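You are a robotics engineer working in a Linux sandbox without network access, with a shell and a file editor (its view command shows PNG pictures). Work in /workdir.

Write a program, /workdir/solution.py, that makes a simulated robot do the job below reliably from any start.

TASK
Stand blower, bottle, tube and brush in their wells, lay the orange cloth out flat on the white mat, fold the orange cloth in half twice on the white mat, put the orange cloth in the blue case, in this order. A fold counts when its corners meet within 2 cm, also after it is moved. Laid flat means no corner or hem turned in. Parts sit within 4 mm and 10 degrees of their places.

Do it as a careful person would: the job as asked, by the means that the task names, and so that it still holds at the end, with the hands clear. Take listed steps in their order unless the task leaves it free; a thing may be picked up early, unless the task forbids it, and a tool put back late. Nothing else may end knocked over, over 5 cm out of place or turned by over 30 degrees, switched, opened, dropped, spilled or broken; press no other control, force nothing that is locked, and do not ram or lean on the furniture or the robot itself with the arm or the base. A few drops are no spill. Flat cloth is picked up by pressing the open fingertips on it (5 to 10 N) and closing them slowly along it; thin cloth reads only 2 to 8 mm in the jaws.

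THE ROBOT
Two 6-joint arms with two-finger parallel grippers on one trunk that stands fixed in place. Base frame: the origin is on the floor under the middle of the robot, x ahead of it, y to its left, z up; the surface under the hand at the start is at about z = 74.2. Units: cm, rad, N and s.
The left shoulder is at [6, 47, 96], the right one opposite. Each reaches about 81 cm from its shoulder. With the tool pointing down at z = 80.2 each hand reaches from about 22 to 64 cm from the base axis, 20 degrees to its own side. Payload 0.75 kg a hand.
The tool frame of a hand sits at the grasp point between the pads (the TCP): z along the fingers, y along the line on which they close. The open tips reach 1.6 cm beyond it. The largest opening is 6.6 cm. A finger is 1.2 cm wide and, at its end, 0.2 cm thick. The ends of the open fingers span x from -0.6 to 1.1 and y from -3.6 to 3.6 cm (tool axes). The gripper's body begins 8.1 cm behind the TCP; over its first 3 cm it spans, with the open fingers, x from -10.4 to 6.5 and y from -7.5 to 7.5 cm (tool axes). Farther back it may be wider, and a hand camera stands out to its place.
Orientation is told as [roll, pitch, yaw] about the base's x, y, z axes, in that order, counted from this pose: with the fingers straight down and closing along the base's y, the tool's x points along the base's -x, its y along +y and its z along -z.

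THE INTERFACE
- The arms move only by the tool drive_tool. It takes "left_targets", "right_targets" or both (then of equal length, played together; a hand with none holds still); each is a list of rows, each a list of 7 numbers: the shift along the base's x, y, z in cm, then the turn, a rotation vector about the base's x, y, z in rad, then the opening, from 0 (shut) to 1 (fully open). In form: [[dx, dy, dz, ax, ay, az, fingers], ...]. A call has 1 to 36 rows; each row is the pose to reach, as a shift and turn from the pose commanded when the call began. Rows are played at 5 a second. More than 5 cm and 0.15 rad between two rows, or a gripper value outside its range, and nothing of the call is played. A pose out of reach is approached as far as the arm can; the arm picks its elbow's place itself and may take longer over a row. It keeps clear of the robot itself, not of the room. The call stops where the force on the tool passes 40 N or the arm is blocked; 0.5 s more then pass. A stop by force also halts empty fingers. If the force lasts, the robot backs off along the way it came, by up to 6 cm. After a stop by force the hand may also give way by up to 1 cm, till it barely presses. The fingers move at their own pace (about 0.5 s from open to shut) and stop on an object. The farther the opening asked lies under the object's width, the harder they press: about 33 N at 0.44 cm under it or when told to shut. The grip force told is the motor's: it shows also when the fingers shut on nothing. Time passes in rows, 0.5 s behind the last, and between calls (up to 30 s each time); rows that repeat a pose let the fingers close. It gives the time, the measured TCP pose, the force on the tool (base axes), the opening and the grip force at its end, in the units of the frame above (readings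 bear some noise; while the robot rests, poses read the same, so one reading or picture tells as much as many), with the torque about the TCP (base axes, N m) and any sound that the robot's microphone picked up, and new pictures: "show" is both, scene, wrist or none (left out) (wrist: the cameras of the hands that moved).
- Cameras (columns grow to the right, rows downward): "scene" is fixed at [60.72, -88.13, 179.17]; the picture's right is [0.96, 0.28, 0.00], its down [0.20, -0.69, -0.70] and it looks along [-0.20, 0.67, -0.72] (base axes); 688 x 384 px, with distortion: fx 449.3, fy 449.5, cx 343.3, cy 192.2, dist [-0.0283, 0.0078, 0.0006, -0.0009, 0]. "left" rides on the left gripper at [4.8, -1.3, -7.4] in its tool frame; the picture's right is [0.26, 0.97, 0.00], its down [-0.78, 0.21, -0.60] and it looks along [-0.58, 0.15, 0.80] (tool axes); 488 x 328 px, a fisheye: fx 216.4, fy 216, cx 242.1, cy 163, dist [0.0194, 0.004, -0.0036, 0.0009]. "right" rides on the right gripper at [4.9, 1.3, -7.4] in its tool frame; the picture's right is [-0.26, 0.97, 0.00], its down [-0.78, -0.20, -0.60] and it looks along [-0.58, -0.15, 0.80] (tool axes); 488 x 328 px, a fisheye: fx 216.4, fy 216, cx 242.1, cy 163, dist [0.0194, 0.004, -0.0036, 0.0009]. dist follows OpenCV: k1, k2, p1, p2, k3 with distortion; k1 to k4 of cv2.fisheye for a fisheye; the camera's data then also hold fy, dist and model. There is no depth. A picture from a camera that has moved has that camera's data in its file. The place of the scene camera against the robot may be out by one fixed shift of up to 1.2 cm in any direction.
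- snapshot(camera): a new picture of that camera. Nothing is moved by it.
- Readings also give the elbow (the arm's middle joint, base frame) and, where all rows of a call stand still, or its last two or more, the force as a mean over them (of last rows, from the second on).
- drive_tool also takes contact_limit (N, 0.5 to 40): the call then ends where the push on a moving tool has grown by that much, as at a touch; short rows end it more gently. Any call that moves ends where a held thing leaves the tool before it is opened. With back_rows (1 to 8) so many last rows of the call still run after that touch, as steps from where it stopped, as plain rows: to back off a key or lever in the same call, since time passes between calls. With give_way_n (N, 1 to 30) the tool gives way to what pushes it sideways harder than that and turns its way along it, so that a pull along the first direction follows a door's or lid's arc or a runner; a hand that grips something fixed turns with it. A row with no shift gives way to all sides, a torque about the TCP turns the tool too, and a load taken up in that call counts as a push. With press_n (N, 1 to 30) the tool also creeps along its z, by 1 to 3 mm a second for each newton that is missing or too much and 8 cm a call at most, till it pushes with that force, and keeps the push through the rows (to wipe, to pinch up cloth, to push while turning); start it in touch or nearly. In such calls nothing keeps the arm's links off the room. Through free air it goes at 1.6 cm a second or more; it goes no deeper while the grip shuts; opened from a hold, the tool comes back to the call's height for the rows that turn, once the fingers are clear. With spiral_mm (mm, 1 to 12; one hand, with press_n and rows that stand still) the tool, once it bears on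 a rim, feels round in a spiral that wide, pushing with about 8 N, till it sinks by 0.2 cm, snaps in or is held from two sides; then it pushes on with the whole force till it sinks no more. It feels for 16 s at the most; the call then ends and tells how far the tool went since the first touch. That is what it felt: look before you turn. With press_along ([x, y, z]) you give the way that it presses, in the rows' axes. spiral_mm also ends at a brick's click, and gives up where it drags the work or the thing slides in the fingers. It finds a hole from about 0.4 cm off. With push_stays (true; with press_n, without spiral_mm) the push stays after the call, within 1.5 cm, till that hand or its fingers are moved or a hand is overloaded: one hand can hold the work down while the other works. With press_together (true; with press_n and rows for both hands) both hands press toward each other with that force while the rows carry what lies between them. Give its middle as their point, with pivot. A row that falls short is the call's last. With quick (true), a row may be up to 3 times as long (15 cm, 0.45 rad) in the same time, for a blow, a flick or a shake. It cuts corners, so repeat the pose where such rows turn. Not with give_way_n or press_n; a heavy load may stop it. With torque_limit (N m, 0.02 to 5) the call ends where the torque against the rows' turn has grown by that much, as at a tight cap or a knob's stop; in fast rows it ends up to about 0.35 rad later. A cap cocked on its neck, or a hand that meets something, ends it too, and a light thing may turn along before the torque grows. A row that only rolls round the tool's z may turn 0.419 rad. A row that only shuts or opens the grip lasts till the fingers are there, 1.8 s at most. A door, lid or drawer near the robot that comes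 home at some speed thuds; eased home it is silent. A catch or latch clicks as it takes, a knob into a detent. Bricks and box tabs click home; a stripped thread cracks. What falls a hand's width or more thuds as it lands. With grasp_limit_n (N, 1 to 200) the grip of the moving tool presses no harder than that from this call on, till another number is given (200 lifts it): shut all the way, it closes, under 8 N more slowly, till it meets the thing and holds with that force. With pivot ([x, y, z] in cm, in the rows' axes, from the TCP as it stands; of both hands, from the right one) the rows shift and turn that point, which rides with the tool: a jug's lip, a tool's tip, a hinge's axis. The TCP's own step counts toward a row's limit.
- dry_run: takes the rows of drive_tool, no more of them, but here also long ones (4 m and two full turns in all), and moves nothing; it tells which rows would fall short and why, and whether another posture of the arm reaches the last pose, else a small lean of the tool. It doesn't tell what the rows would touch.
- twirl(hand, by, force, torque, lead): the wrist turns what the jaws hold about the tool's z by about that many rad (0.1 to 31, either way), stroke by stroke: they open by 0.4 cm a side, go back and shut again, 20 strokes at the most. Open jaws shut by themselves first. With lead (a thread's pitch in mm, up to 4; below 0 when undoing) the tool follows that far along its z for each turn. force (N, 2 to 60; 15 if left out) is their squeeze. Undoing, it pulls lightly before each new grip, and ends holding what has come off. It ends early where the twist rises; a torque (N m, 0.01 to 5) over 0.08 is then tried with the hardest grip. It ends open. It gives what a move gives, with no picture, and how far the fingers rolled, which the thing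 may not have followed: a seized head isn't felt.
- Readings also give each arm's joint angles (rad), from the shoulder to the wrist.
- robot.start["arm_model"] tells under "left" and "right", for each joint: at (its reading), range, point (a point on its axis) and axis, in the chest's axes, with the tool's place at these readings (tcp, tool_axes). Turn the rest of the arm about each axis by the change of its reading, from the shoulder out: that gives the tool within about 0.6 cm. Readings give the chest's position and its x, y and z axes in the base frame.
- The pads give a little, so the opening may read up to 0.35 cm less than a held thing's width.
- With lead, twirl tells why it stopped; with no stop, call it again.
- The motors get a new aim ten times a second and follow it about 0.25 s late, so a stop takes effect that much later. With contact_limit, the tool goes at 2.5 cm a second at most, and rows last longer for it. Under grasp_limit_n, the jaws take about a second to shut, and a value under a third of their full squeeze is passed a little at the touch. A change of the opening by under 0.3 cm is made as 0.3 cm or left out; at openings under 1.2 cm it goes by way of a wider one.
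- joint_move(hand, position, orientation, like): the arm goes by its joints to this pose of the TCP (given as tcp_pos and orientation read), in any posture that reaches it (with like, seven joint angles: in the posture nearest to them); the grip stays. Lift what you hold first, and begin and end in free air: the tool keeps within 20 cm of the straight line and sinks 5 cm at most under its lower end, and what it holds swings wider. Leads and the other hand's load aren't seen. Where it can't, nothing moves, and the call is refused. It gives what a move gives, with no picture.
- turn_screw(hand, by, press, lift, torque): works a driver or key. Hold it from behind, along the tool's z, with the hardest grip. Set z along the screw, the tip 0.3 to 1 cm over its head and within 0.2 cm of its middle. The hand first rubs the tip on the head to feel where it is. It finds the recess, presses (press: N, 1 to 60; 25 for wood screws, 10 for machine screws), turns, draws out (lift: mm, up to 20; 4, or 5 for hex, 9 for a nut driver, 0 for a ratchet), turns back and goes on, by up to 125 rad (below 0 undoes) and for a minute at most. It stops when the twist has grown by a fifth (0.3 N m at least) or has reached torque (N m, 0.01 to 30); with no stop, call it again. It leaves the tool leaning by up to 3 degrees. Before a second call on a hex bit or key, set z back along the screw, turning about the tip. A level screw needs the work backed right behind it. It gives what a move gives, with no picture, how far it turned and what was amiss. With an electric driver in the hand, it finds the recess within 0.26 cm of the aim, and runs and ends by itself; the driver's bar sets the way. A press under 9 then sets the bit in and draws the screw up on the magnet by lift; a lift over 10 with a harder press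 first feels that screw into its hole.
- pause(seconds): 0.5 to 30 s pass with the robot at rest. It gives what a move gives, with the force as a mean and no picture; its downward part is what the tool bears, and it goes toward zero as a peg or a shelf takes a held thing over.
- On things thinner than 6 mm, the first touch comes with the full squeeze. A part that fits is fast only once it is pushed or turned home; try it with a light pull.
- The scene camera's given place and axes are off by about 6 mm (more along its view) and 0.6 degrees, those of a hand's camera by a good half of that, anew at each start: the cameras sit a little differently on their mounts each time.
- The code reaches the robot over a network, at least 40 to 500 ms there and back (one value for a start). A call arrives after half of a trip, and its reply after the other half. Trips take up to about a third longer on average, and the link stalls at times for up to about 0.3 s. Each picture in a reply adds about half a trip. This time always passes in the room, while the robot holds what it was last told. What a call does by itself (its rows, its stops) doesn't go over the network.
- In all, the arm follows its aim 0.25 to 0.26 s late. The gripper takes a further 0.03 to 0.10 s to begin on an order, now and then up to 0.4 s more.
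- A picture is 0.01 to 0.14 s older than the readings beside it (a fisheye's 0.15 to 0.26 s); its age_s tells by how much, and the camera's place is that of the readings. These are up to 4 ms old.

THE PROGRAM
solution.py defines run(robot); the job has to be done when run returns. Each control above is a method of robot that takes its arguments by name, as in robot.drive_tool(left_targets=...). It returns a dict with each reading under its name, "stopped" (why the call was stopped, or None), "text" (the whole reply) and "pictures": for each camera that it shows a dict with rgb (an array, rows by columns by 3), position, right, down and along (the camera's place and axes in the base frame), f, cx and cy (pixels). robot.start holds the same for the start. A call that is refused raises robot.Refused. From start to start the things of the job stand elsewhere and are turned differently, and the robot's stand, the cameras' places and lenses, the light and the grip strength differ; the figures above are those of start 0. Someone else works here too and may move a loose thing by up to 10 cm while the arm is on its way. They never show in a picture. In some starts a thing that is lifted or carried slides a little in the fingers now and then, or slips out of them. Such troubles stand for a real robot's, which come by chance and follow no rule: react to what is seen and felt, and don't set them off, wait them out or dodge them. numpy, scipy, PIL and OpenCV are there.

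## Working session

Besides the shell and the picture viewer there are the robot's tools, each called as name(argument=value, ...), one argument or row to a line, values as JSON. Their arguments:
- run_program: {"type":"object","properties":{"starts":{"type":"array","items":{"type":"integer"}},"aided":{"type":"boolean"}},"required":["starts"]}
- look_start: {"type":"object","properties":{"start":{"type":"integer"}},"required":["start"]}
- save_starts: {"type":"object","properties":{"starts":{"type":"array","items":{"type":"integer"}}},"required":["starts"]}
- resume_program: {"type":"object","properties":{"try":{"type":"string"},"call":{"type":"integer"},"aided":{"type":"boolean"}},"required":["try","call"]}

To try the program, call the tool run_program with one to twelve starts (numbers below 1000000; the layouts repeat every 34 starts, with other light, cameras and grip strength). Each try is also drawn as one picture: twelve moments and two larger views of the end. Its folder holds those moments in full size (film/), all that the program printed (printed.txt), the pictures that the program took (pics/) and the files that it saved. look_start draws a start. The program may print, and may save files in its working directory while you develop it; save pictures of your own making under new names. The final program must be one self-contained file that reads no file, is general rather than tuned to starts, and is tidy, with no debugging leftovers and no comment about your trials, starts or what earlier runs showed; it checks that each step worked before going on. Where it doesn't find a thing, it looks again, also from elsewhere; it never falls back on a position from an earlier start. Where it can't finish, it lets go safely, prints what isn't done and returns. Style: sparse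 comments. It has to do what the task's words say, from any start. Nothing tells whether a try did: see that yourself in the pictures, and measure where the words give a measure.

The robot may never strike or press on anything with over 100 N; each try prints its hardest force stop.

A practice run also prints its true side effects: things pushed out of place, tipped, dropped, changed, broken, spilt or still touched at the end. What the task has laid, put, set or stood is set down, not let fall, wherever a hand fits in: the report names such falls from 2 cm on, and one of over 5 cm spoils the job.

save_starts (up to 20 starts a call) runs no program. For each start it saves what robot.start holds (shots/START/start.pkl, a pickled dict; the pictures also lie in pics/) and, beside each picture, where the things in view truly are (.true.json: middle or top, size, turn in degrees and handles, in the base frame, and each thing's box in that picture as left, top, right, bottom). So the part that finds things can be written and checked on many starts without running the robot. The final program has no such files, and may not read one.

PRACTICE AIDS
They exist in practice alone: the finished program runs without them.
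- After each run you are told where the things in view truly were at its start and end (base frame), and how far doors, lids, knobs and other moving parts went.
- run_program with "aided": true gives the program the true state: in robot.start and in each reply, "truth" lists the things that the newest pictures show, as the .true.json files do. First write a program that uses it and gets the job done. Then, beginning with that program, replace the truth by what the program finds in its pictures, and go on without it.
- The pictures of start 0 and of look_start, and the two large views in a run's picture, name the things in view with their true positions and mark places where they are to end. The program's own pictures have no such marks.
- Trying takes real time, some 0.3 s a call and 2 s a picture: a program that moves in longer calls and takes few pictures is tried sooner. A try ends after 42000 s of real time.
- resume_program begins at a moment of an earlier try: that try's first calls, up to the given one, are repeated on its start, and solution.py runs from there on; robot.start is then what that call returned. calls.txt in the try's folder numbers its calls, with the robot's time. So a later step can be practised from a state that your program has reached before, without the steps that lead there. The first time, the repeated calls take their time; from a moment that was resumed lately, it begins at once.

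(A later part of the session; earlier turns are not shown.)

```bash
cd /workdir && for s in 72 76; do echo "=== $s"; cat runs/116_start$s/log.txt | cut -c1-200 | head -n 70; done; ls runs/116_start72 | head -30
```

```text
=== 72
VARIANT {'drag': 1}
  case [ 36.68 -27.76   0.  ] 1.0
locate blower [('blower', ([58.64, 35.45, 74.  ]), (1.0), (0.63)), ('brush', ([44.51, 31.18, 74.  ]), (1.0), (0.83))]
locate blower [('blower', ([58.65, 35.42, 74.  ]), (1.0), (1.61)), ('bottle', ([49.73, 33.27, 74.  ]), (1.0), (1.11)), ('tube', ([44.67, 39.91, 74.  ]), (1.0), (1.9)), ('brush', ([44.52, 31.18, 74.  ]
blower left ((-0.666419144561172), (0.0)) [31.3  -1.69 74.2 ] -1.09
  before [0.02 0.05 0.  ] 0.97 T[-0.06 -0.06  0.  ] 0
  around [-0.05  0.05  0.  ] [0.77] T[-0.01 -0.11  0.  ] 0 [0.14 0.   1.32]
  closed 3.5 5.5 [ 0.39 -0.05  3.91] [-0.  0. -1.]
  carry at 76.2 0 2.0 [31.3  -1.69 74.2 ]
  held 3.5 [0.41 0.47 0.49] 0 [-0.18 -0.02 -0.11] [ 0.02 -0.    0.  ] T[ 0.07 -0.22 -0.01] 1
  held 3.5 [0.49 0.48 0.45] 0 [-0.18 -0.02 -0.13] [ 0.02 -0.    0.  ] T[ 0.04 -0.12  0.02] 1
  set [-0.05  0.07 -0.03] [-2.1  4.1  2.1] T[ 0.1  0.  -0. ] 1
blower way ((1.0630150521642505), (0.0)) 96.8
  before [-0.13 -0.26  0.  ] 0.88 T[ 0.18  0.2  -0.  ] 0
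  around [-0.06 -0.16  0.  ] [0.6] T[ 0.24  0.36 -0.  ] 0 [0.15 0.36 1.4 ]
  closed 3.71 5.0 [0.35 0.06 3.97] [-0.  0. -1.]
  carry at 80.0 0 3.0 [ 52.1  -19.14  74.4 ]
  held 3.67 [0.46 0.5  0.57] 0 [-0.05 -0.07 -0.26] [ 0.01 -0.    0.  ] T[0.24 0.19 0.16] 1
  held 3.67 [0.35 0.48 0.48] 1 [-0.02 -0.08 -0.23] [ 0.01 -0.   -0.  ] T[ 0.09 -0.09  0.19] 2
  case [ 36.72 -27.85   0.01] 1.0
  over [ 0.   -0.04  0.24] T[ 0.43  0.16 -0.47] 3 [-4.4 -3.1 -0.1]
  in False [ 0.06  0.01 -0.84] [-4.4 -2.4  4. ]
  held 3.67 [0.05 0.22 0.3 ] 1 [ 0.38  0.11 -0.21] [ 0.04 -0.    0.  ] T[-0.27 -0.38  0.06] 13
  held 3.57 [0.02 0.12 0.14] 0 [ 1.05  0.13 -0.95] [-0.08 -0.    0.  ] T[-1.44 -0.91  0.12] 32
  home [-0.1   0.03 -0.  ] [-5.4 -2.5  6.4] T[-1.46 -0.88  0.1 ] 32
  in well [0.] [0. 0. 0.] T[-5.36 -3.08  8.7 ] 56
  case [ 35.   -27.02   0.01] 1.0
locate blower []
locate blower []
locate blower [('blower', ([ 51.  , -20.02,  79.01]), (-0.2), (0.84)), ('brush', ([44.56, 31.24, 74.  ]), (1.0), (0.88))]
LOST the blower is not where it was 178.4
locate blower [('blower', ([ 50.95, -19.94,  81.3 ]), (-0.1), (0.43))]
locate blower [('blower', ([ 50.94, -19.98,  79.24]), (-0.2), (1.66))]
LOST the blower is not where it was 203.3
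locate blower [('blower', ([ 50.92, -19.98,  79.08]), (-0.0), (0.58))]
locate blower [('blower', ([ 50.9 , -19.99,  79.4 ]), (-0.2), (1.42))]
LOST the blower is not where it was 228.3
locate blower [('blower', ([ 50.94, -20.03,  79.25]), (-0.1), (0.64))]
locate blower [('blower', ([ 50.94, -19.96,  79.23]), (-0.2), (1.36))]
LOST the blower is not where it was 253.2
locate blower [('blower', ([ 50.85, -20.05,  79.45]), (-0.1), (0.7))]
locate blower [('blower', ([ 50.86, -20.01,  79.35]), (-0.2), (1.55))]
LOST the blower is not where it was 278.9
locate blower [('blower', ([ 50.95, -19.97,  79.04]), (0.0), (0.57))]
locate blower [('blower', ([ 50.94, -19.99,  79.36]), (-0.2), (1.44))]
LOST the blower is not where it was 304.8
locate blower [('blower', ([ 50.92, -20.  ,  79.3 ]), (-0.1), (0.66))]
locate blower [('blower', ([ 50.93, -20.01,  79.22]), (-0.2), (1.61))]
LOST the blower is not where it was 329.5
locate blower [('blower', ([ 50.91, -19.95,  79.01]), (0.0), (0.6))]
locate blower [('blower', ([ 50.88, -20.01,  79.41]), (-0.2), (1.5))]
LOST the blower is not where it was 353.8
locate blower [('blower', ([ 50.98, -19.89,  78.82]), (0.0), (0.59))]
locate blower [('blower', ([ 50.94, -20.  ,  79.2 ]), (-0.2), (1.64))]
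LOST the blower is not where it was 378.4
locate blower [('blower', ([ 50.88, -20.01,  79.14]), (-0.0), (0.59))]
locate blower [('blower', ([ 50.87, -20.  ,  79.35]), (-0.2), (1.49))]
LOST the blower is not where it was 403.1
locate blower [('blower', ([ 50.95, -19.97,  78.78]), (0.1), (0.64))]
locate blower [('blower', ([ 50.89, -20.01,  79.31]), (-0.2), (1.52))]
LOST the blower is not where it was 427.6
locate blower [('blower', ([ 50.93, -19.97,  78.99]), (0.0), (0.57))]
locate blower [('blower', ([ 50.89, -20.01,  79.42]), (-0.2), (1.39))]
LOST the blower is not where it was 452.6
FAILED Traceback (most recent call last):
  File "solution.py", line 2710, in body
    c.calibrate(); c.calibrated=1; c.pack_items()
                                   ~~~~~~~~~~~~^^
  File "solution.py", line 2207, in pack_items
    self.pack(item)
=== 76
VARIANT {'drag': 1}
  case [ 42.27 -32.47   0.  ] 1.0
locate blower [('blower', ([67.99, 28.86, 74.  ]), (1.0), (0.96)), ('bottle', ([65.04, 48.03, 74.  ]), (1.0), (0.44)), ('tube', ([46.64, 27.99, 74.  ]), (1.0), (0.72)), ('brush', ([51.49, 28.4 , 74.  
locate blower [('blower', ([68.01, 28.85, 74.  ]), (1.0), (1.95)), ('bottle', ([65.04, 48.03, 74.  ]), (1.0), (0.45)), ('tube', ([46.62, 28.01, 74.  ]), (1.0), (1.38)), ('brush', ([51.48, 28.39, 74.  
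blower left ((-0.2851408401133463), (0.5)) [39.85 -6.38 74.2 ] -1.01
  before [-0.03  0.02  0.  ] 0.93 T[-0.02 -0.04  0.  ] 0
  around [0.   0.04 0.  ] [0.79] T[-0.02 -0.08  0.  ] 0 [0.12 0.19 1.22]
  closed 3.6 6.2 [ 1.85 -0.06  3.47] [-0.48  0.   -0.88]
  carry at 76.2 0 2.0 [39.85 -6.38 74.2 ]
  held 3.6 [0.34 0.45 0.46] 1 [-0.18 -0.08  0.01] [-0. -0.  0.] T[ 0.01 -0.21  0.15] 1
  held 3.6 [0.47 0.47 0.47] 0 [-0.1   0.02  0.07] [ 0. -0. -0.] T[ 0.01  0.04 -0.05] 1
  set [-0.05 -0.12  0.05] [-5.1  5.7  3.4] T[ 0.  -0.1 -0. ] 1
blower way ((0.8749621014258441), (0.0)) 96.8
  before [ 0.08 -0.13  0.  ] 0.92 T[ 0.07  0.15 -0.  ] 0
  around [-0.02 -0.06  0.  ] [0.53] T[ 0.1   0.21 -0.  ] 0 [0.23 0.61 1.66]
  closed 3.56 4.9 [ 0.16 -0.07  3.74] [ 0. -0. -1.]
  carry at 80.0 0 3.0 [ 57.76 -23.98  74.4 ]
  held 3.56 [0.45 0.63 0.72] 1 [ 0.05  0.   -0.3 ] [-0. -0.  0.] T[0.11 0.12 0.08] 0
  held 3.56 [0.56 0.56 0.67] 0 [ 0.06  0.02 -0.05] [-0. -0. -0.] T[ 0.01 -0.13 -0.23] 1
  case [ 42.39 -32.6    0.01] 0.57
  held 3.56 [0.56 0.57 0.67] 0 [ 0.05  0.02 -0.05] [-0. -0. -0.] T[-0.04 -0.12 -0.22] 0
  case [ 42.5  -32.55   0.01] 0.98
  carry at 80.0 0 3.0 [ 57.96 -24.01  74.4 ]
  held 3.56 [0.56 0.56 0.65] 0 [ 0.05  0.01 -0.05] [ 0. -0.  0.] T[ 0.05 -0.12 -0.31] 1
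  held 3.56 [0.53 0.53 0.61] 0 [ 0.06  0.02 -0.07] [ 0. -0.  0.] T[ 0.05 -0.01 -0.27] 0
  case [ 42.37 -32.62   0.01] 0.55
  held 3.56 [0.59 0.58 0.7 ] 0 [ 0.04  0.02 -0.05] [ 0. -0.  0.] T[ 0.03 -0.12 -0.23] 0
  case [ 42.47 -32.58   0.01] 0.98
  carry at 80.0 0 3.0 [ 57.92 -24.02  74.4 ]
  held 3.56 [0.56 0.57 0.58] 0 [ 0.06  0.02 -0.05] [ 0. -0.  0.] T[ 0.06 -0.07 -0.25] 0
  held 3.56 [0.56 0.56 0.61] 0 [ 0.02  0.01 -0.04] [ 0. -0.  0.] T[ 0.01 -0.03 -0.32] 1
  case [ 42.4  -32.7    0.01] 0.5
  held 3.56 [0.59 0.57 0.67] 0 [ 0.06  0.02 -0.06] [ 0. -0.  0.] T[ 0.02 -0.15 -0.21] 1
  case [ 42.49 -32.57   0.01] 1.0
  carry at 80.0 0 3.0 [ 57.95 -24.04  74.4 ]
  held 3.56 [0.58 0.57 0.64] 0 [ 0.04  0.01 -0.05] [ 0. -0.  0.] T[ 0.05 -0.13 -0.35] 1
  held 3.56 [0.5  0.5  0.55] 0 [ 0.02  0.02 -0.06] [ 0.01 -0.    0.  ] T[ 0.16 -0.11 -0.27] 0
  case [ 42.36 -32.67   0.01] 0.55
  held 3.56 [0.58 0.58 0.66] 0 [ 0.06  0.02 -0.06] [ 0. -0.  0.] T[ 0.03 -0.1  -0.28] 0
  case [ 42.48 -32.59   0.01] 1.0
  carry at 80.0 0 3.0 [ 57.93 -24.04  74.4 ]
  held 3.56 [0.56 0.56 0.58] 0 [ 0.06  0.02 -0.05] [ 0. -0.  0.] T[ 0.06 -0.07 -0.24] 0
  held 3.56 [0.53 0.53 0.56] 0 [ 0.05  0.03 -0.08] [ 0. -0.  0.] T[ 0.15 -0.05 -0.25] 0
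  case [ 42.38 -32.67   0.01] 0.55
  held 3.56 [0.58 0.58 0.63] 0 [ 0.04  0.01 -0.05] [ 0. -0.  0.] T[-0.01 -0.11 -0.23] 0
  case [ 42.49 -32.56   0.01] 1.0
  carry at 80.0 0 3.0 [ 57.97 -24.03  74.4 ]
  held 3.56 [0.52 0.52 0.57] 0 [ 0.06  0.02 -0.07] [ 0. -0.  0.] T[ 0.1  -0.11 -0.29] 1
  held 3.56 [0.52 0.52 0.54] 0 [ 0.05  0.03 -0.08] [ 0. -0.  0.] T[ 0.11 -0.09 -0.32] 0
  case [ 42.39 -32.65   0.01] 0.42
  held 3.56 [0.57 0.57 0.63] 0 [ 0.06  0.02 -0.06] [ 0. -0.  0.] T[ 0.03 -0.08 -0.28] 0
  case [ 42.53 -32.59   0.01] 1.0
  carry at 79.2 0 2.2 [39.85 -6.38 74.2 ]
  held 3.56 [0.55 0.55 0.59] 0 [ 0.05  0.02 -0.06] [ 0. -0.  0.] T[ 0.11 -0.04 -0.28] 0
  held 3.56 [0.61 0.62 0.71] 0 [ 0.05  0.01 -0.05] [ 0. -0.  0.] T[ 0.08  0.19 -0.2 ] 0
  set [-0.01  0.    0.16] [1.2 2.7 4.6] T[ 0.1  0.1 -0. ] 0
  case [ 42.31 -32.46   0.  ] 1.0
locate blower [('blower', ([40.01, -6.24, 74.2 ]), (1.0), (0.97)), ('tube', ([46.61, 28.53, 74.  ]), (1.0), (1.0)), ('brush', ([51.54, 28.91, 74.  ]), (1.0), (0.92))]
locate blower [('blower', ([40.02, -6.26, 74.2 ]), (1.0), (1.91)), ('tube', ([46.61, 28.53, 74.  ]), (1.0), (1.0)), ('brush', ([51.54, 28.91, 74.  ]), (1.0), (0.92))]
blower way ((0.874606757458631), (0.0)) 193.3
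  before [-0.1  -0.11  0.  ] 0.92 T[ 0.03  0.09 -0.  ] 0
  around [-0.06 -0.06  0.  ] [0.59] T[ 0.09  0.15 -0.  ] 0 [-0.02  0.04  1.62]
  closed 3.56 5.4 [0.16 0.15 3.82] [ 0.  0. -1.]
  carry at 80.0 0 3.0 [ 57.8  -23.98  74.4 ]
  held 3.56 [0.38 0.51 0.63] 2 [ 0.09 -0.01 -0.42] [ 0. -0.  0.] T[0.06 0.16 0.16] 0
  held 3.56 [0.58 0.58 0.58] 0 [-0.01  0.    0.01] [ 0. -0.  0.] T[ 0.08 -0.06 -0.4 ] 1
  case [ 42.4  -32.61   0.01] 0.57
  held 3.56 [0.58 0.58 0.6 ] 0 [-0.02  0.01  0.01] [ 0. -0.  0.] T[ 0.03 -0.18 -0.33] 1
  case [ 42.56 -32.55   0.01] 1.0
  carry at 80.0 0 3.0 [ 58.03 -24.02  74.4 ]
calls.txt
film
film.png
log.txt
pics
printed.txt
shots.pkl
solution.py
```

```bash
cd /workdir && cat src/c_things.py
```

```text
# ---------------------------------------------------------------- the items and the case

def axes_about(axis):
    x = unit(np.cross(axis, [0.6, 0.8, 0.01] if abs(axis[2]) > 0.7 else UP))
    return np.array([x, np.cross(axis, x), axis]).T


class Item:
    """A round thing, told by its coloured parts with their radii at some heights. The first part named is its mark."""

    def __init__(self, name, parts, hold, squeeze):
        self.name, self.hold, self.squeeze = name, hold, squeeze
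        self.mark = parts[0][0], np.mean([h for h, _ in parts[0][1]])
        self.parts = sorted(parts, key=lambda part: part[1][0][0])
        self.heights, self.radii = np.vstack([outline for _, outline in self.parts]).T
        self.top, self.width = self.heights[-1], 2 * self.radii.max()
        self.foot, self.axis = None, UP

    @property
    def upright(self):
        return self.axis[2] > 0.9

    def radius(self, h):
        return np.interp(h, self.heights, self.radii, left=-1, right=-1)

    def colour(self, h):
        index = np.searchsorted([outline[-1][0] for _, outline in self.parts[:-1]], h)
        return np.array([colour for colour, _ in self.parts])[index]

    def spheres(self):
        h = np.linspace(0.5, self.top - 0.4, 11)
        return np.c_[self.foot + np.outer(h, self.axis), self.radius(h)]

    def shown(self, points, eye):
        """The colour that the eye meets towards each point, -1 where it misses; in the item's own axes."""
        march = points[:, None] + unit(points - eye)[:, None] * np.arange(-9, 6, 0.04)[:, None]
        inside = norm(march[..., :2]) < self.radius(march[..., 2])
        return np.where(inside.any(1), self.colour(march[np.arange(len(points)), inside.argmax(1), 2]), -1)

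    def outline(self, eye):
        """Points where a colour ends as the eye sees it, the way out of that colour, and the colour."""
        h = np.tile(np.arange(0.15, self.top - 0.1, 0.3), 2)
        r, slope = self.radius(h), (self.radius(h + 0.04) - self.radius(h - 0.04)) / 0.08
        cosine = (r + slope * (eye[2] - h)) / norm(eye[:2])
        angle = bearing(eye) + np.repeat([1, -1], len(h) // 2) * np.arccos(np.clip(cosine, -1, 1))
        radial = np.c_[np.cos(angle), np.sin(angle), 0 * h]
        points, outward = [r[:, None] * radial + np.outer(h, UP)], [unit(radial - np.outer(slope, UP))]
        for h, r in sorted(set(zip(self.heights, self.radii))):
            angle = np.arange(0, 2 * np.pi, 0.3 / r)
            radial = np.c_[np.cos(angle), np.sin(angle), 0 * angle]
            ring = r * radial + h * UP
            out = unit(np.cross(np.cross(UP, radial), ring - eye))
            points, outward = points + [ring, ring], outward + [out, -out]
        points, outward = np.vstack(points), np.vstack(outward)
        inner, outer = self.shown(points - 0.04 * outward, eye), self.shown(points + 0.04 * outward, eye)
        keep = (inner >= 0) & (inner != outer) & ((inner != WHITE) | (outer < 0))
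        return points[keep], outward[keep], inner[keep]

    def guess(self, view, mat, level, axes):
        """The foot and axis at which the picture's colours suit the item best, or None."""
        like = np.nan_to_num(likeness(view.colours()))
        colour, height = self.mark
        rise = height if axes[0][2] > 0.9 else self.width / 2 + 0.8 * self.radius(height)
        marks = view.on_plane(np.argwhere(like[..., colour] > 0.6)[:, ::-1], level + rise)
        marks = marks[mat.on_table(marks)]
        if len(marks) < 6:
            return None
        marks = marks[np.unique(np.round(marks / 0.3), axis=0, return_index=True)[1]]
        best = (0.3, None)
        for axis in axes:
            side = unit(np.cross(axis, marks - view.p))[:, None]
            front = np.cross(axis, side)
            feet, scores = marks - height * axis - self.radius(height) * front[:, 0], []
            for colour, outline in self.parts:
                h = np.linspace(outline[0][0], outline[-1][0], 6)[1:-1]
                middle, r = feet[:, None] + np.outer(h, axis), self.radius(h)[:, None]
                inner, *flanks = (np.nan_to_num(sample(like[..., colour], view.project(middle + shift))).mean(1)
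                                  for shift in (r * front, (r + 0.6) * side, -(r + 0.6) * side))
                if colour != WHITE:
                    scores.append(inner * (1 - 0.45 * np.sum(flanks, 0)) + 0.05)
            score = np.exp(np.log(scores).mean(0))
            if score.max() > best[0]:
                best = score.max(), (feet[score.argmax()], axis)
        return best[1]

    def match(self, views, foot, axis, freedom, reaches=(7, 3, 1.5), squash=np.eye(3)):
        """Fits the outline within the freedom given as rows of (shift, turn); gives the shares found, foot and axis."""
        axes, pivot = squash @ axes_about(axis), foot + self.hold * axis

        def pose(x):
            step = x @ freedom
            R = rot(step[3:]) @ axes
            return pivot + step[:3] - self.hold * R[:, 2], R

        def misses(x):
            p, R = pose(x)
            return [((view.project(p + points @ R.T) - pixels) * normal).sum(1) for view, points, pixels, normal, _ in found]

        x = np.zeros(len(freedom))
        for reach in reaches:
            (p, R), found = pose(x), []
            for view in views:
                points, outward, colours = self.outline(np.linalg.solve(R, view.p - p))
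                seen, pixels, normal = view.edges(p + points @ R.T, outward @ R.T, colours, reach)
                weight = np.where(colours == WHITE, 0.3, 1.0)
                found.append((view, points[seen], pixels[seen], normal[seen], weight[seen] / weight.sum()))
            x = optimize.least_squares(lambda x: np.concatenate(misses(x) + [0.5 * x]), x, loss="cauchy", f_scale=reach / 4).x
        p, R = pose(x)
        return np.array([part[-1] @ (np.abs(miss) < 1) for part, miss in zip(found, misses(x))]), p, R[:, 2]

    def find(self, views, mat, ground, fallen=False):
        """Looks for the item all over the pictures, with fallen also on its side; keeps its place if it is made out."""
        standing = [UP], 0.0, 2 * np.eye(6)[:2]
        lying = [heading(a) for a in np.arange(0, 2 * np.pi, 0.13)], self.width / 2, np.diag([2, 2, 0.2, 0.05, 0.05, 0.3])
        kinds = itertools.product((standing, lying), (MAT_Z, Case.FOAM)) if fallen else [(standing, MAT_Z)]
        best = (0.0, None)
        for ((axes, rise, freedom), level), view in itertools.product(kinds, views):
            guess = self.guess(view, mat, level, axes)
            if guess:
                z = ground(self, guess[0] + 0.4 * self.top * guess[1])
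                if abs(z - level) < 1:
                    shares, *place = self.match(views, at_height(guess[0], z + rise), guess[1], freedom)
                    if shares.max() > 0.3 and shares.sum() > best[0]:
                        best = shares.sum(), place
        self.share = best[0]  #D
        if best[1]:
            self.foot, self.axis = best[1]
        return bool(best[1])


class Case:
    """The case, in axes whose origin is the middle of its big compartment and whose x points to the wells."""

    FLOOR, FOAM, RIM = 74.4, 76.63, 77.0
    HALF, END = 11.2, 17.7
    WELLS = {"blower": (14.6, 8.04, 2.32), "bottle": (14.6, 1.86, 1.82), "tube": (14.6, -3.63, 1.33), "brush": (14.6, -8.62, 0.93)}

    def __init__(self, x, y, yaw):
        self.place, self.yaw = np.array([x, y, yaw]), yaw
        self.centre, self.R = np.array([x, y, 0.0]), rot(UP * yaw)

    def point(self, x, y, z):
        return self.centre + self.R @ np.array([x, y, z], float)

    def local(self, points):
        return (np.asarray(points) - self.centre) @ self.R

    def well(self, item):
        return self.point(*self.WELLS[item.name][:2], self.FLOOR)

    def gap(self, points):
        """How far points lie outside the case, seen from above."""
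        x, y, _ = np.moveaxis(self.local(points), -1, 0)
        return np.maximum(np.maximum(-x, np.abs(y)) - self.HALF, x - self.END) - 0.3

    def spheres(self):
        """Balls along the tops of the walls."""
        along, across = np.arange(-self.HALF, self.END, 0.8), np.arange(-self.HALF, self.HALF, 0.8)
        walls = [(x, y) for x in along for y in (-self.HALF, self.HALF)] + [(x, y) for y in across for x in (-self.HALF, self.HALF, self.END)]
        return np.array([[*self.point(x, y, self.RIM - 0.3), 0.3] for x, y in walls])

    @classmethod
    def guess(cls, view, mat):
        grid = Grid(mat.point(0, -25), (36, 42), 0.4)
        like = np.nan_to_num(likeness(grid.draw(view, view.colours(), cls.FOAM))).astype(np.float32)
        blue, dark, table = like[..., BLUE], like[..., BLACK], like[..., GREEN] + like[..., WHITE]
        offsets = at_height(Grid((0, 0), 24, 0.4).xy, 0)
        best = (120.0, None)
        for yaw in mat.yaw + np.radians(np.arange(-45, 46, 2.5)):
            trial = cls(0, 0, yaw)
            gap, strip = trial.gap(offsets), trial.local(offsets)[..., 0] > cls.HALF
            masks = (gap < 0) & ~strip, (gap < 0) & strip, (gap > 0) & (gap < 3)
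            score = 0.16 * sum(cv2.filter2D(seen, -1, mask.astype(np.float32), borderType=cv2.BORDER_CONSTANT)
                               for seen, mask in zip((blue - table, 0.7 * dark - table, 0.5 * table - 0.4 * blue), masks))
            if score.max() > best[0]:
                best = score.max(), cls(*grid.xy[np.unravel_index(score.argmax(), score.shape)], yaw)
        return best[1]

    def matched(self, view, names):
        """Fits the foam's edges and then the rims of the named wells; gives the share of the best rim and the case."""
        t = np.linspace(0.05, 0.95, 24)[:, None]
        corners = np.array([(self.HALF + 0.3, -self.HALF), (self.END, -self.HALF), (self.END, self.HALF), (self.HALF + 0.3, self.HALF)])
        sides = at_height(np.roll(corners, -1, 0) - corners, 0)
        foam = np.vstack([at_height(corner, 76.8) + t * side for corner, side in zip(corners, sides)])
        foam_out = np.repeat(np.cross(unit(sides), UP), len(t), 0)
        circle = np.array([heading(a) for a in np.linspace(0, 2 * np.pi, 40, endpoint=False)])
        rims = np.vstack([np.r_[x, y, self.FOAM] + r * circle for x, y, r in map(self.WELLS.get, names)])
        case, scale = self, view.f[0] / norm(self.point(self.END, 0, self.FOAM) - view.p)
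        for reach, wells in ((round(scale), False), (round(0.5 * scale), False), (3, True), (1.5, True)):
            points, outward = (rims, np.tile(circle, (len(names), 1))) if wells else (foam, foam_out)
            world, tangents = case.centre + points @ case.R.T, np.cross(UP, outward @ case.R.T)
            outward = np.cross(tangents, view.p - world)
            seen, pixels, normal = view.edges(world, outward, None if wells else np.full(len(points), BLACK), reach)

            def misses(x, start=case):
                moved = Case(*start.place + x * [1, 1, 0.05])
                return np.r_[((view.project(moved.centre + points @ moved.R.T) - pixels) * normal).sum(1)[seen], x * [0.3, 0.3, 3 if wells else 0.3]]

            fit = optimize.least_squares(misses, np.zeros(3), loss="cauchy", f_scale=reach / 4)
            case = Case(*case.place + fit.x * [1, 1, 0.05])
        seen[seen] = np.abs(fit.fun[:-3]) < 0.6
        return seen.reshape(len(names), -1).mean(1).max(), case


def kit():
    return [
        Item("blower", [(ORANGE, [(6.6, 0.8), (7.1, 0.8), (7.6, 0.42), (10.8, 0.2)]),
                        (BLACK, [(0, 1.85), (0.5, 2.08), (1.4, 2.22), (2.5, 2.23), (3.5, 2.17), (4.5, 2.0), (5.3, 1.72), (6, 1.32), (6.6, 0.8)])], 3.4, 8),
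        Item("bottle", [(TEAL, [(3, 1.75), (5.8, 1.75)]), (WHITE, [(0, 1.62), (0.15, 1.75), (3, 1.75)]),
                        (WHITE, [(5.8, 1.75), (6.9, 1.75), (7.4, 1.4), (7.8, 0.96)]), (TEAL, [(7.8, 0.96), (8.95, 0.96)]),
                        (WHITE, [(8.95, 0.73), (10.2, 0.73)])], 5.4, 15),
        Item("tube", [(YELLOW, [(0, 1.1), (0.15, 1.24), (7.2, 1.25)]), (WHITE, [(7.2, 1.3), (8.35, 1.3)])], 5.4, 12),
        Item("brush", [(RED, [(0, 0.77), (5.9, 0.77)]), (WHITE, [(5.9, 0.68), (7.1, 0.65)]),
                       (BLACK, [(7.1, 0.6), (9.2, 0.82)])], 4.9, 20),
    ]
```

```bash
cd /workdir && sed -n 70,200p runs/116_start76/log.txt | cut -c1-170 | grep -v "^  held 3.5.*\] [01] \[ *-\?0.0" | head -n 70; ls runs/116_start76/pics | head -80 | tr '\n' ' '; grep -n "def tr" -A12 dev.py
```

```text
  carry at 80.0 0 3.0 [ 58.03 -24.02  74.4 ]
  case [ 42.42 -32.66   0.01] 0.48
  held 3.56 [0.63 0.63 0.63] 0 [-0.    0.    0.01] [ 0. -0.  0.] T[ 0.2  -0.08 -0.34] 2
  case [ 42.54 -32.56   0.  ] 1.0
  carry at 80.0 0 3.0 [ 58.02 -24.05  74.4 ]
  case [ 42.39 -32.66   0.01] 0.52
  held 3.56 [0.6 0.6 0.6] 0 [-0.  0. -0.] [ 0. -0.  0.] T[ 0.03 -0.1  -0.38] 1
  case [ 42.54 -32.62   0.01] 1.0
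  carry at 80.0 0 3.0 [ 57.98 -24.05  74.4 ]
  held 3.56 [0.53 0.53 0.52] 0 [-0.  0.  0.] [ 0. -0.  0.] T[ 0.22  0.01 -0.41] 1
  case [ 42.38 -32.67   0.01] 0.52
  held 3.56 [0.61 0.61 0.61] 0 [ 0.    0.01 -0.01] [ 0. -0.  0.] T[ 0.08 -0.17 -0.38] 1
  case [ 42.5  -32.53   0.01] 1.0
  carry at 80.0 0 3.0 [ 57.97 -23.99  74.4 ]
  held 3.56 [0.56 0.56 0.57] 0 [0. 0. 0.] [ 0. -0.  0.] T[ 0.16 -0.11 -0.33] 1
  case [ 42.4  -32.63   0.01] 0.55
  held 3.56 [0.6 0.6 0.6] 0 [-0.    0.01 -0.  ] [ 0. -0.  0.] T[ 0.18 -0.14 -0.4 ] 1
  case [ 42.52 -32.54   0.01] 1.0
  carry at 80.0 0 3.0 [ 57.98 -24.    74.4 ]
  held 3.56 [0.56 0.56 0.57] 0 [ 0.    0.01 -0.01] [ 0. -0.  0.] T[ 0.14 -0.09 -0.32] 1
  case [ 42.37 -32.65   0.01] 0.55
  held 3.56 [0.61 0.61 0.61] 0 [-0.    0.01 -0.  ] [ 0. -0.  0.] T[ 0.09 -0.09 -0.39] 1
  case [ 42.63 -32.56   0.01] 0.68
  carry at 79.2 0 2.2 [39.85 -6.38 74.2 ]
  held 3.56 [0.62 0.62 0.61] 0 [-0. -0.  0.] [ 0. -0.  0.] T[ 0.2   0.18 -0.34] 0
  set [-0.06  0.04  0.02] [1.4 3.7 5.5] T[ 0.1  0.3 -0. ] 0
  case [ 42.3  -32.46   0.  ] 1.0
locate blower [('blower', ([39.93, -6.12, 74.2 ]), (1.0), (0.95)), ('tube', ([46.59, 28.55, 74.  ]), (1.0), (0.99)), ('brush', ([51.53, 28.9 , 74.  ]), (1.0), (0.89))]
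locate blower [('blower', ([39.95, -6.13, 74.2 ]), (1.0), (1.9)), ('tube', ([46.59, 28.55, 74.  ]), (1.0), (0.99)), ('brush', ([51.53, 28.9 , 74.  ]), (1.0), (0.89))]
blower way ((0.8771983542629577), (0.0)) 289.2
  before [-0.04 -0.07  0.  ] 0.93 T[ 0.04  0.12 -0.  ] 0
  around [-0.09 -0.11  0.  ] [0.55] T[ 0.13  0.23 -0.  ] 0 [-0.08 -0.12  1.59]
  closed 3.52 6.0 [0.19 0.04 3.93] [ 0. -0. -1.]
  carry at 80.0 0 3.0 [ 57.79 -23.98  74.4 ]
  held 3.52 [0.3  0.32 0.68] 2 [ 0.19  0.01 -0.41] [-0. -0. -0.] T[0.05 0.05 0.09] 0
  held 3.52 [0.62 0.62 0.61] 0 [-0.    0.    0.02] [-0. -0. -0.] T[ 0.18 -0.1  -0.45] 1
  case [ 42.41 -32.64   0.01] 0.52
  held 3.52 [0.65 0.65 0.65] 0 [-0.    0.    0.01] [-0. -0. -0.] T[ 0.12 -0.14 -0.33] 1
  case [ 42.5  -32.55   0.01] 1.0
  carry at 80.0 0 3.0 [ 57.97 -24.02  74.4 ]
  held 3.52 [0.53 0.53 0.55] 0 [-0.    0.01  0.02] [ 0. -0.  0.] T[ 0.21 -0.06 -0.4 ] 1
  case [ 42.4  -32.62   0.01] 0.55
  held 3.52 [0.63 0.63 0.63] 0 [0.   0.   0.01] [-0. -0. -0.] T[ 0.17 -0.09 -0.35] 1
  case [ 42.53 -32.57   0.  ] 1.0
  carry at 80.0 0 3.0 [ 58.01 -24.06  74.4 ]
  held 3.52 [0.59 0.59 0.59] 0 [-0.    0.01  0.02] [ 0. -0.  0.] T[ 0.18  0.   -0.36] 0
  held 3.52 [0.59 0.58 0.58] 0 [0.   0.01 0.01] [ 0. -0.  0.] T[ 0.15 -0.09 -0.36] 1
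  case [ 42.39 -32.66   0.01] 0.55
  held 3.52 [0.66 0.66 0.66] 0 [-0.    0.    0.02] [ 0. -0.  0.] T[ 0.17 -0.12 -0.35] 1
  case [ 42.54 -32.53   0.  ] 1.0
  carry at 80.0 0 3.0 [ 58.02 -24.03  74.4 ]
  held 3.52 [0.55 0.55 0.55] 0 [-0.    0.01  0.01] [ 0. -0.  0.] T[ 0.39  0.07 -0.41] 2
  case [ 42.36 -32.61   0.01] 0.5
  held 3.52 [0.64 0.64 0.64] 0 [-0.    0.    0.03] [-0. -0. -0.] T[ 0.13 -0.13 -0.42] 1
  case [ 42.51 -32.54   0.  ] 1.0
  carry at 80.0 0 3.0 [ 57.98 -24.03  74.4 ]
  held 3.52 [0.55 0.55 0.55] 0 [-0.   -0.    0.03] [-0. -0. -0.] T[ 0.17 -0.13 -0.38] 1
  case [ 42.41 -32.65   0.01] 0.52
  held 3.52 [0.65 0.65 0.63] 0 [-0.    0.    0.01] [ 0. -0.  0.] T[-0.   -0.16 -0.39] 0
  case [ 42.6  -32.64   0.01] 1.0
  carry at 80.0 0 3.0 [ 58.04 -24.07  74.4 ]
  case [ 42.37 -32.69   0.02] 0.5
  held 3.52 [0.64 0.64 0.63] 0 [-0.    0.    0.01] [ 0. -0.  0.] T[-0.   -0.15 -0.37] 0
  case [ 42.52 -32.53   0.01] 1.0
  carry at 79.2 0 2.2 [39.85 -6.38 74.2 ]
  held 3.52 [0.52 0.53 0.53] 0 [-0.    0.01  0.02] [ 0. -0.  0.] T[ 0.15 -0.07 -0.38] 1
  held 3.52 [0.69 0.7  0.7 ] 0 [-0. -0. -0.] [ 0. -0.  0.] T[ 0.22  0.24 -0.37] 0
  set [-0.09  0.01  0.41] [-2.8 -3.2 -0.1] T[ 0.1  0.2 -0. ] 0
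  case [ 42.3  -32.49   0.  ] 1.0
locate blower [('blower', ([39.88, -6.21, 74.2 ]), (1.0), (0.95)), ('tube', ([46.56, 28.44, 74.  ]), (1.0), (0.99)), ('brush', ([51.51, 28.85, 74.  ]), (1.0), (0.92))]
000_left.json 000_left.png 000_right.json 000_right.png 000_scene.json 000_scene.png 004_left.json 004_left.png 006_left.json 006_left.png 008_left.json 008_left.png 011_left.json 011_left.png 013_left.json 013_left.png 016_left.json 016_left.png 018_left.json 018_left.png 022_right.json 022_right.png 025_right.json 025_right.png 027_right.json 027_right.png 029_right.json 029_right.png 032_right.json 032_right.png 034_right.json 034_right.png 037_right.json 037_right.png 039_scene.json 039_scene.png 040_scene.json 040_scene.png 042_right.json 042_right.png 046_left.json 046_left.png 049_left.json 049_left.png 052_left.json 052_left.png 056_left.json 056_left.png 065_left.json 065_left.png 068_left.json 068_left.png 079_right.json 079_right.png 083_right.json 083_right.png 093_right.json 093_right.png 095_right.json 095_right.png 098_right.json 098_right.png 100_right.json 100_right.png 103_right.json 103_right.png 105_right.json 105_right.png 107_right.json 107_right.png 110_right.json 110_right.png 112_right.json 112_right.png 114_right.json 114_right.png 116_right.json 116_right.png 119_right.json 119_right.png 40:def truth(c,name):
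41-    return next((t for t in c.reading.get('truth',[]) if name in t['name']),None)
42-def sheet(ims,name,cols=3,scale=1):
43-    ims=[np.nan_to_num(i).clip(0,255).astype(np.uint8) for i in ims]
44-    ims=[cv2.cvtColor(i,8) if i.ndim==2 else i for i in ims]
45-    H=max(i.shape[0] for i in ims); W=max(i.shape[1] for i in ims)
46-    ims=[cv2.copyMakeBorder(i,0,H-i.shape[0],0,W-i.shape[1],0) for i in ims]
47-    while len(ims)%cols: ims.append(ims[0]*0)
48-    im=np.vstack([np.hstack(ims[i:i+cols]) for i in range(0,len(ims),cols)])
49-    if scale!=1: im=cv2.resize(im,None,fx=scale,fy=scale,interpolation=cv2.INTER_AREA if scale<1 else cv2.INTER_CUBIC)
50-    cv2.imwrite(name,im[:,:,::-1])
51-def log(*a):
52-    print(*[str(x).replace('np.float64','').replace('array','') if not isinstance(x,float) else round(x,2) for x in a],file=open('log.txt','a'),flush=True)
--
154:def tr(c,item,foot):
155-    t=truth(c,item.name)
156-    if not t or not hasattr(c,'off'): return ''
157-    return f"T{(np.array(t['centre'])+c.off-foot-UP*item.top/2)} {t['tilt']}"
158-import traceback
159-def record(cls,robot,body):
160-    c=cls(robot) if isinstance(cls,type) else cls; c0=Rig.look; shots=[]
161-    def look(self,arm):
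162-        v=c0(self,arm); v.truth=self.reading.get('truth'); v.t=self.reading['t']; shots.append(v); return v
163-    Rig.look=look
164-    call0=Rig.call; n=[0]
165-    def call(self,tool,**k):
166-        r=call0(self,tool,**k); n[0]+=1
--
250:def trial(c,arm,point,closing,w,press,rows=6,drift=np.zeros(3),squeeze=200,lift=3,tag='',lean=np.zeros(3),undo=True):
251-    g=Grip(point,closing,w,drift,lean); assert c.can_take(arm,g)
252-    c.touch_down({arm:g},press); o0=np.array(truth(c,'cloth')['own_corners']); z=arm.tip[2]; f=arm.force[2]; t0=c.reading['t']
253-    sh=np.r_[np.linspace(0,1,rows+1)[1:],1]
254-    st=c.bear_down({arm:[(s*g.drift,(1-s)*arm.grip) for s in sh]},press,grasp_limit_n=squeeze); a=arm.opening
255-    if a>.3: c.bear_down({arm:[(np.zeros(3),0.)]*4},press)
256-    b=arm.opening; o1=np.array(truth(c,'cloth')['own_corners']); t1=c.reading['t']
257-    c.go(arm,(arm.pose[0]+lift*UP,arm.pose[1]),step=1)
258-    log('TRIAL',tag,'w',w,'F',press,'rows',rows,'z',z,'f',f,'open',a,b,arm.opening,st,'dt',t1-t0,'moved',(o1-o0)@heading(closing))
259-    snap(c,f'{tag} F{press} w{w} o{arm.opening}',arm)
260-    if undo:
261-        c.go(arm,(arm.pose[0]-(lift-.6)*UP,arm.pose[1]),step=1); c.unpinch({arm:g})
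262-    return g
```

```bash
cd /workdir && ls runs/116_start72/pics | grep png | head -50 | tr '\n' ' '; sed -n 55,100p runs/116_start72/calls.txt | cut -c1-160
```

```text
000_left.png 000_right.png 000_scene.png 004_left.png 006_left.png 008_left.png 011_left.png 013_left.png 016_left.png 018_left.png 022_right.png 025_right.png 027_right.png 029_right.png 032_right.png 034_right.png 037_right.png 039_scene.png 040_scene.png 042_right.png 046_left.png 049_left.png 052_left.png 056_left.png 065_left.png 068_left.png 079_right.png 083_right.png 093_right.png 096_right.png 103_right.png 105_right.png 112_right.png 115_right.png 117_right.png 120_right.png 123_left.png 127_right.png 132_right.png 135_right.png 137_right.png 142_right.png 145_right.png 147_right.png 152_right.png 155_right.png 157_right.png 162_right.png 164_right.png 167_right.png 55 87.5 s snapshot
56 89.3 s drive_tool
57 90.3 s drive_tool
58 92.0 s drive_tool
59 93.2 s drive_tool
60 94.4 s drive_tool
61 96.8 s drive_tool
62 100.9 s drive_tool
63 105.2 s drive_tool
64 105.3 s snapshot
65 106.7 s drive_tool
66 111.5 s drive_tool
67 111.6 s snapshot
68 113.1 s drive_tool
69 114.1 s drive_tool
70 115.1 s drive_tool
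71 116.6 s drive_tool
72 118.0 s drive_tool
73 119.2 s drive_tool
74 120.9 s drive_tool
75 121.0 s snapshot
76 125.5 s drive_tool
77 125.6 s snapshot
78 127.6 s drive_tool
79 128.7 s drive_tool
80 129.7 s drive_tool
81 130.7 s drive_tool
82 132.6 s drive_tool
83 132.7 s snapshot
84 134.6 s drive_tool
85 134.7 s snapshot
86 136.2 s drive_tool
87 142.0 s drive_tool
88 144.4 s drive_tool
89 150.3 s drive_tool
90 150.4 s snapshot
91 151.6 s drive_tool
92 153.3 s drive_tool
93 153.4 s snapshot
94 156.4 s drive_tool
95 156.5 s snapshot
96 160.4 s drive_tool
97 160.6 s snapshot
98 164.4 s drive_tool
99 166.7 s drive_tool
100 166.8 s snapshot
```

```bash
cd /workdir && cat > mont.py <<'E'
import sys,cv2,numpy as np
cols=int(sys.argv[1]); sc=float(sys.argv[2])
ims=[]
for f in sys.argv[3:]:
    im=cv2.imread(f); im=cv2.resize(im,None,fx=sc,fy=sc,interpolation=cv2.INTER_CUBIC if sc>1 else cv2.INTER_AREA); cv2.putText(im,'/'.join(f.split('/')[1::2]),(3,12),0,.4,(0,255,255),1); ims.append(im)
H=max(i.shape[0] for i in ims); W=max(i.shape[1] for i in ims)
ims=[cv2.copyMakeBorder(i,0,H-i.shape[0],0,W-i.shape[1],0) for i in ims]
while len(ims)%cols: ims.append(ims[0]*0)
cv2.imwrite('v/a.png',np.vstack([np.hstack(ims[i:i+cols]) for i in range(0,len(ims),cols)]))
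E
python3 mont.py 3 1 runs/116_start72/pics/{093,096,103,105}_right.png runs/116_start76/pics/{095,098}_right.png; grep -n "over\|  in \|home\|spiral\|in well" runs/116_start76/log.txt | cut -c1-200; tail -n 40 runs/116_start76/log.txt | cut -c1-200 | head -32
```

```text
209:  over [-0.01 -0.1   0.21] T[ 0.15 -0.06 -0.34] 0 [-4.4 -3.  -0.1]
210:  in False [ 0.07 -0.07 -0.89] [ 0.6 -0.2  1.5]
213:  home [0.06 0.17 0.34] [-2.3 -1.3  6.1] T[ 0.14  0.04 -0.  ] 0
214:  in well [0.08] [0.01 0.22 0.  ] T[-3.96 -1.56  9.2 ] 18
  held 3.56 [0.68 0.69 0.68] 0 [ 0.   -0.   -0.02] [ 0. -0. -0.] T[ 0.13  0.15 -0.24] 0
  set [0.15 0.11 0.24] [-2.2 -0.3  5.9] T[ 0.2  0.3 -0. ] 0
  case [ 42.31 -32.41   0.  ] 1.0
locate blower [('blower', ([40.12, -6.09, 74.2 ]), (1.0), (0.96)), ('tube', ([46.63, 28.55, 74.  ]), (1.0), (0.99)), ('brush', ([51.58, 28.98, 74.  ]), (1.0), (0.9))]
locate blower [('blower', ([40.14, -6.09, 74.2 ]), (1.0), (1.91)), ('tube', ([46.63, 28.55, 74.  ]), (1.0), (0.99)), ('brush', ([51.58, 28.98, 74.  ]), (1.0), (0.9))]
blower way ((0.8749958394878922), (0.0)) 473.9
  before [-0.08 -0.12  0.  ] 0.93 T[ 0.09  0.14 -0.  ] 0
  around [-0.09 -0.06  0.  ] [0.49] T[ 0.18  0.2  -0.  ] 0 [-0.15 -0.15  1.05]
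  closed 3.56 5.4 [ 0.27 -0.13  3.94] [ 0.  0. -1.]
  carry at 80.0 0 3.0 [ 57.8  -23.91  74.4 ]
  held 3.56 [0.38 0.54 0.63] 1 [ 0.06  0.03 -0.29] [-0.01 -0.    0.  ] T[0.14 0.15 0.02] 1
  held 3.56 [0.5  0.5  0.56] 0 [0.07 0.   0.  ] [-0.01 -0.    0.  ] T[ 0.08 -0.1  -0.3 ] 0
  case [ 42.39 -32.61   0.01] 0.6
  over [-0.01 -0.1   0.21] T[ 0.15 -0.06 -0.34] 0 [-4.4 -3.  -0.1]
  in False [ 0.07 -0.07 -0.89] [ 0.6 -0.2  1.5]
  held 3.56 [0.31 0.31 0.44] 0 [ 0.35  0.05 -0.15] [-0.04 -0.    0.  ] T[ 0.22 -0.01 -0.34] 0
  held 3.56 [0.31 0.31 0.31] 0 [ 0.24 -0.   -0.03] [-0.03 -0.    0.  ] T[ 0.09 -0.08 -0.27] 0
  home [0.06 0.17 0.34] [-2.3 -1.3  6.1] T[ 0.14  0.04 -0.  ] 0
  in well [0.08] [0.01 0.22 0.  ] T[-3.96 -1.56  9.2 ] 18
  case [ 41.31 -34.65  -0.11] 1.0
locate blower [('bottle', ([ 56.06, -34.13,  74.4 ]), (1.0), (0.33))]
locate blower []
locate blower [('blower', ([ 51.69, -24.71,  78.43]), (-0.1), (0.71)), ('bottle', ([65.06, 48.08, 74.  ]), (1.0), (0.33)), ('tube', ([46.65, 28.02, 74.  ]), (1.0), (0.76)), ('brush', ([51.49, 28.44, 7
LOST the blower is not where it was 552.4
locate blower [('blower', ([ 51.33, -25.26,  78.55]), (-0.1), (0.73)), ('brush', ([ 49.75, -31.84,  74.4 ]), (1.0), (0.32))]
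locate blower [('blower', ([ 51.32, -25.28,  77.14]), (-0.2), (1.49))]
FAILED ost recent call last):
  File "solution.py", line 2710, in body
    c.calibrate(); c.calibrated=1; c.pack_items()
                                   ~~~~~~~~~~~~^^
  File "solution.py", line 2207, in pack_items
    self.pack(item)
```

View /workdir/v/a.png

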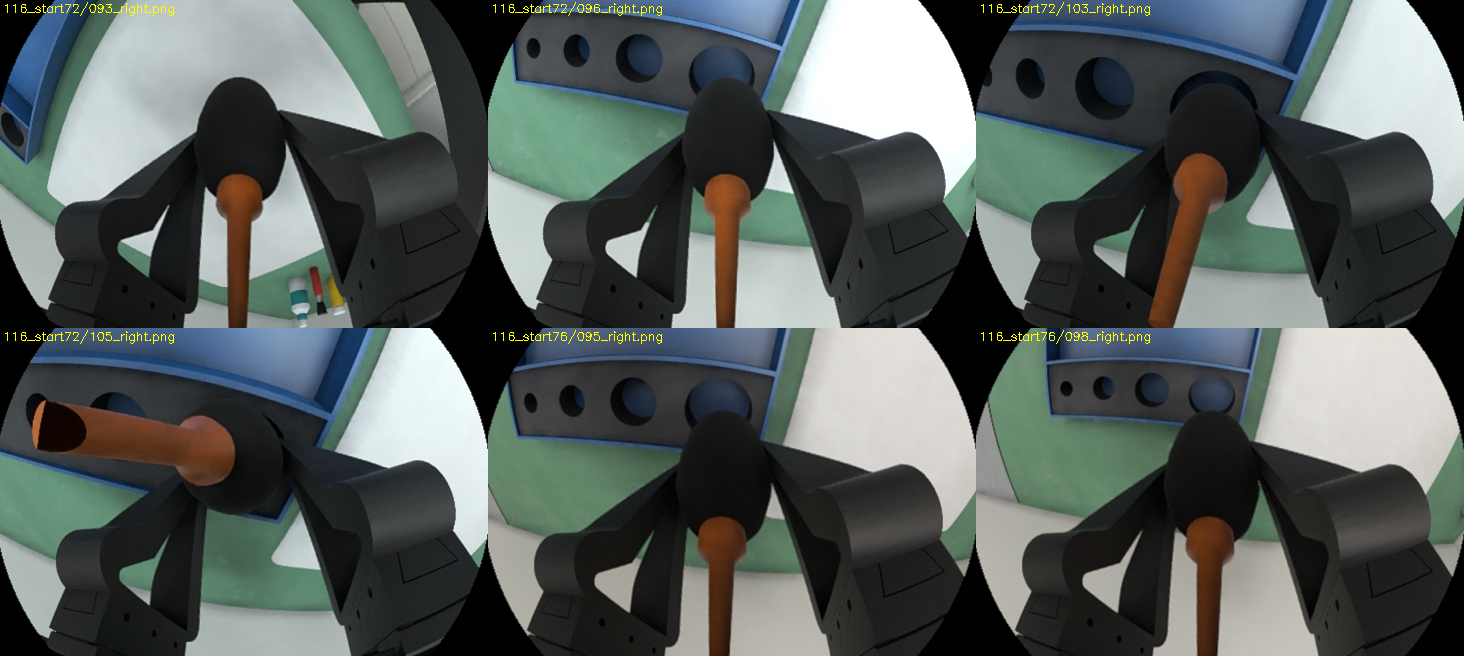

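```bash
cd /workdir && python3 - <<'E'
import pickle,sys,numpy as np
sys.path.insert(0,'.')
import lib
sys.modules['__main__'].__dict__.update(lib.__dict__)
import types
print(open('dev.py').read().split('def record')[1][:1800])
E
awk '$2>495 && $2<530' runs/116_start76/calls.txt; ls runs/116_start76/pics | grep png | awk -F_ '$1>360' | tr '\n' ' '; cat runs/116_start76/printed.txt | tail -n 5
```

```text
(cls,robot,body):
    c=cls(robot) if isinstance(cls,type) else cls; c0=Rig.look; shots=[]
    def look(self,arm):
        v=c0(self,arm); v.truth=self.reading.get('truth'); v.t=self.reading['t']; shots.append(v); return v
    Rig.look=look
    call0=Rig.call; n=[0]
    def call(self,tool,**k):
        r=call0(self,tool,**k); n[0]+=1
        m=truth(self,'mat')
        if m and self.mat is not None and hasattr(self,'calibrated') and not hasattr(self,'off'): self.off=self.mat.centre-m['top']
        if r.get('stopped') and 'contact_limit' not in k: log('STOP',n[0],r['stopped'])
        return r
    Rig.call=call; Rig.ncalls=n
    f0=Rig.follow
    def follow(self,paths,*a,**k):
        if len(getattr(self,'packed',[]))==4:
            B=self.obstacles(); who=[f.name for f in traceback.extract_stack()[-5:-1]]
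            if self.right in paths:
                g=min((norm((p+HAND_BALLS[:,:3]@R.T)[:,None]-B[:,:3])-HAND_BALLS[:,3:]-B[:,3]).min() for p,R in paths[self.right])
                if g<2: log('NEAR items',float(g),*who)
            N=len(next(iter(paths.values()))); P={a:paths.get(a,[a.pose]*N) for a in self.arms}
            g=min(arms_gap({a:P[a][i] for a in P}) for i in range(N))
            if g<.5: log('NEAR arms',float(g),*who)
        return f0(self,paths,*a,**k)
    Rig.follow=follow
    try: body(c)
    except Exception as ex:
        log('FAILED',c.reading['t'],traceback.format_exc()[-600:]); print('FAILED',repr(ex))
    dump(shots,'shots')
def overlay(v,it,f,axis=UP,h=None,size=380):
    R=axes_about(axis); P,O,C=it.outline((v.p-f)@R); P=f+P@R.T; ok,px,n=v.edges(P,O@R.T,C,3); uv=v.project(P)
    m=(uv.max(0)+uv.min(0))/2; h=h or max(25,np.ptp(uv,axis=0).max()*.6); S=size/2/h
    im=cv2.warpAffine(v.rgb,np.array([[S,0,-S*(m[0]-h)],[0,S,-S*(m[1]-h)]],floa
330 499.1 s drive_tool
331 499.2 s snapshot
332 501.3 s drive_tool
333 502.3 s drive_tool
334 503.3 s drive_tool
335 504.6 s drive_tool
336 506.4 s drive_tool
337 506.5 s snapshot
338 508.4 s drive_tool
339 508.5 s snapshot
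340 510.1 s drive_tool
341 515.9 s drive_tool
342 518.4 s drive_tool
343 524.2 s drive_tool
344 524.3 s snapshot
345 525.5 s drive_tool
346 527.1 s drive_tool
347 527.3 s snapshot
363_right.png 371_right.png 374_right.png 380_right.png 382_right.png 387_right.png 391_right.png 393_right.png 395_right.png 398_left.png 401_right.png 406_right.png 408_right.png FAILED the fallen blower is out of reach
```

```bash
cd /workdir && python3 mont.py 3 1 runs/116_start76/pics/{374,380,382,387,391}_right.png runs/116_start72/pics/112_right.png; ls runs/116_start76/film runs/116_start72/film | tr '\n' ' '; awk '$2>120 && $2<155' runs/116_start73/calls.txt | tr '\n' ';'
```

```text
runs/116_start72/film: 00_0s.png 01_26s.png 02_48s.png 03_65s.png 04_93s.png 05_119s.png 06_142s.png 07_182s.png 08_231s.png 09_295s.png 10_378s.png 11_464s.png  runs/116_start76/film: 00_0s.png 01_26s.png 02_48s.png 03_78s.png 04_107s.png 05_134s.png 06_172s.png 07_218s.png 08_274s.png 09_381s.png 10_474s.png 11_575s.png 74 120.9 s drive_tool;75 120.9 s snapshot;76 126.3 s drive_tool;77 126.4 s snapshot;78 128.3 s drive_tool;79 129.3 s drive_tool;80 130.3 s drive_tool;81 131.3 s drive_tool;82 133.1 s drive_tool;83 133.2 s snapshot;84 135.1 s drive_tool;85 135.1 s snapshot;86 136.8 s drive_tool;87 138.4 s drive_tool;88 140.8 s drive_tool;89 141.9 s drive_tool;90 142.0 s snapshot;91 145.2 s drive_tool;92 148.1 s drive_tool;93 148.2 s snapshot;94 152.1 s drive_tool;95 152.1 s snapshot;
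```

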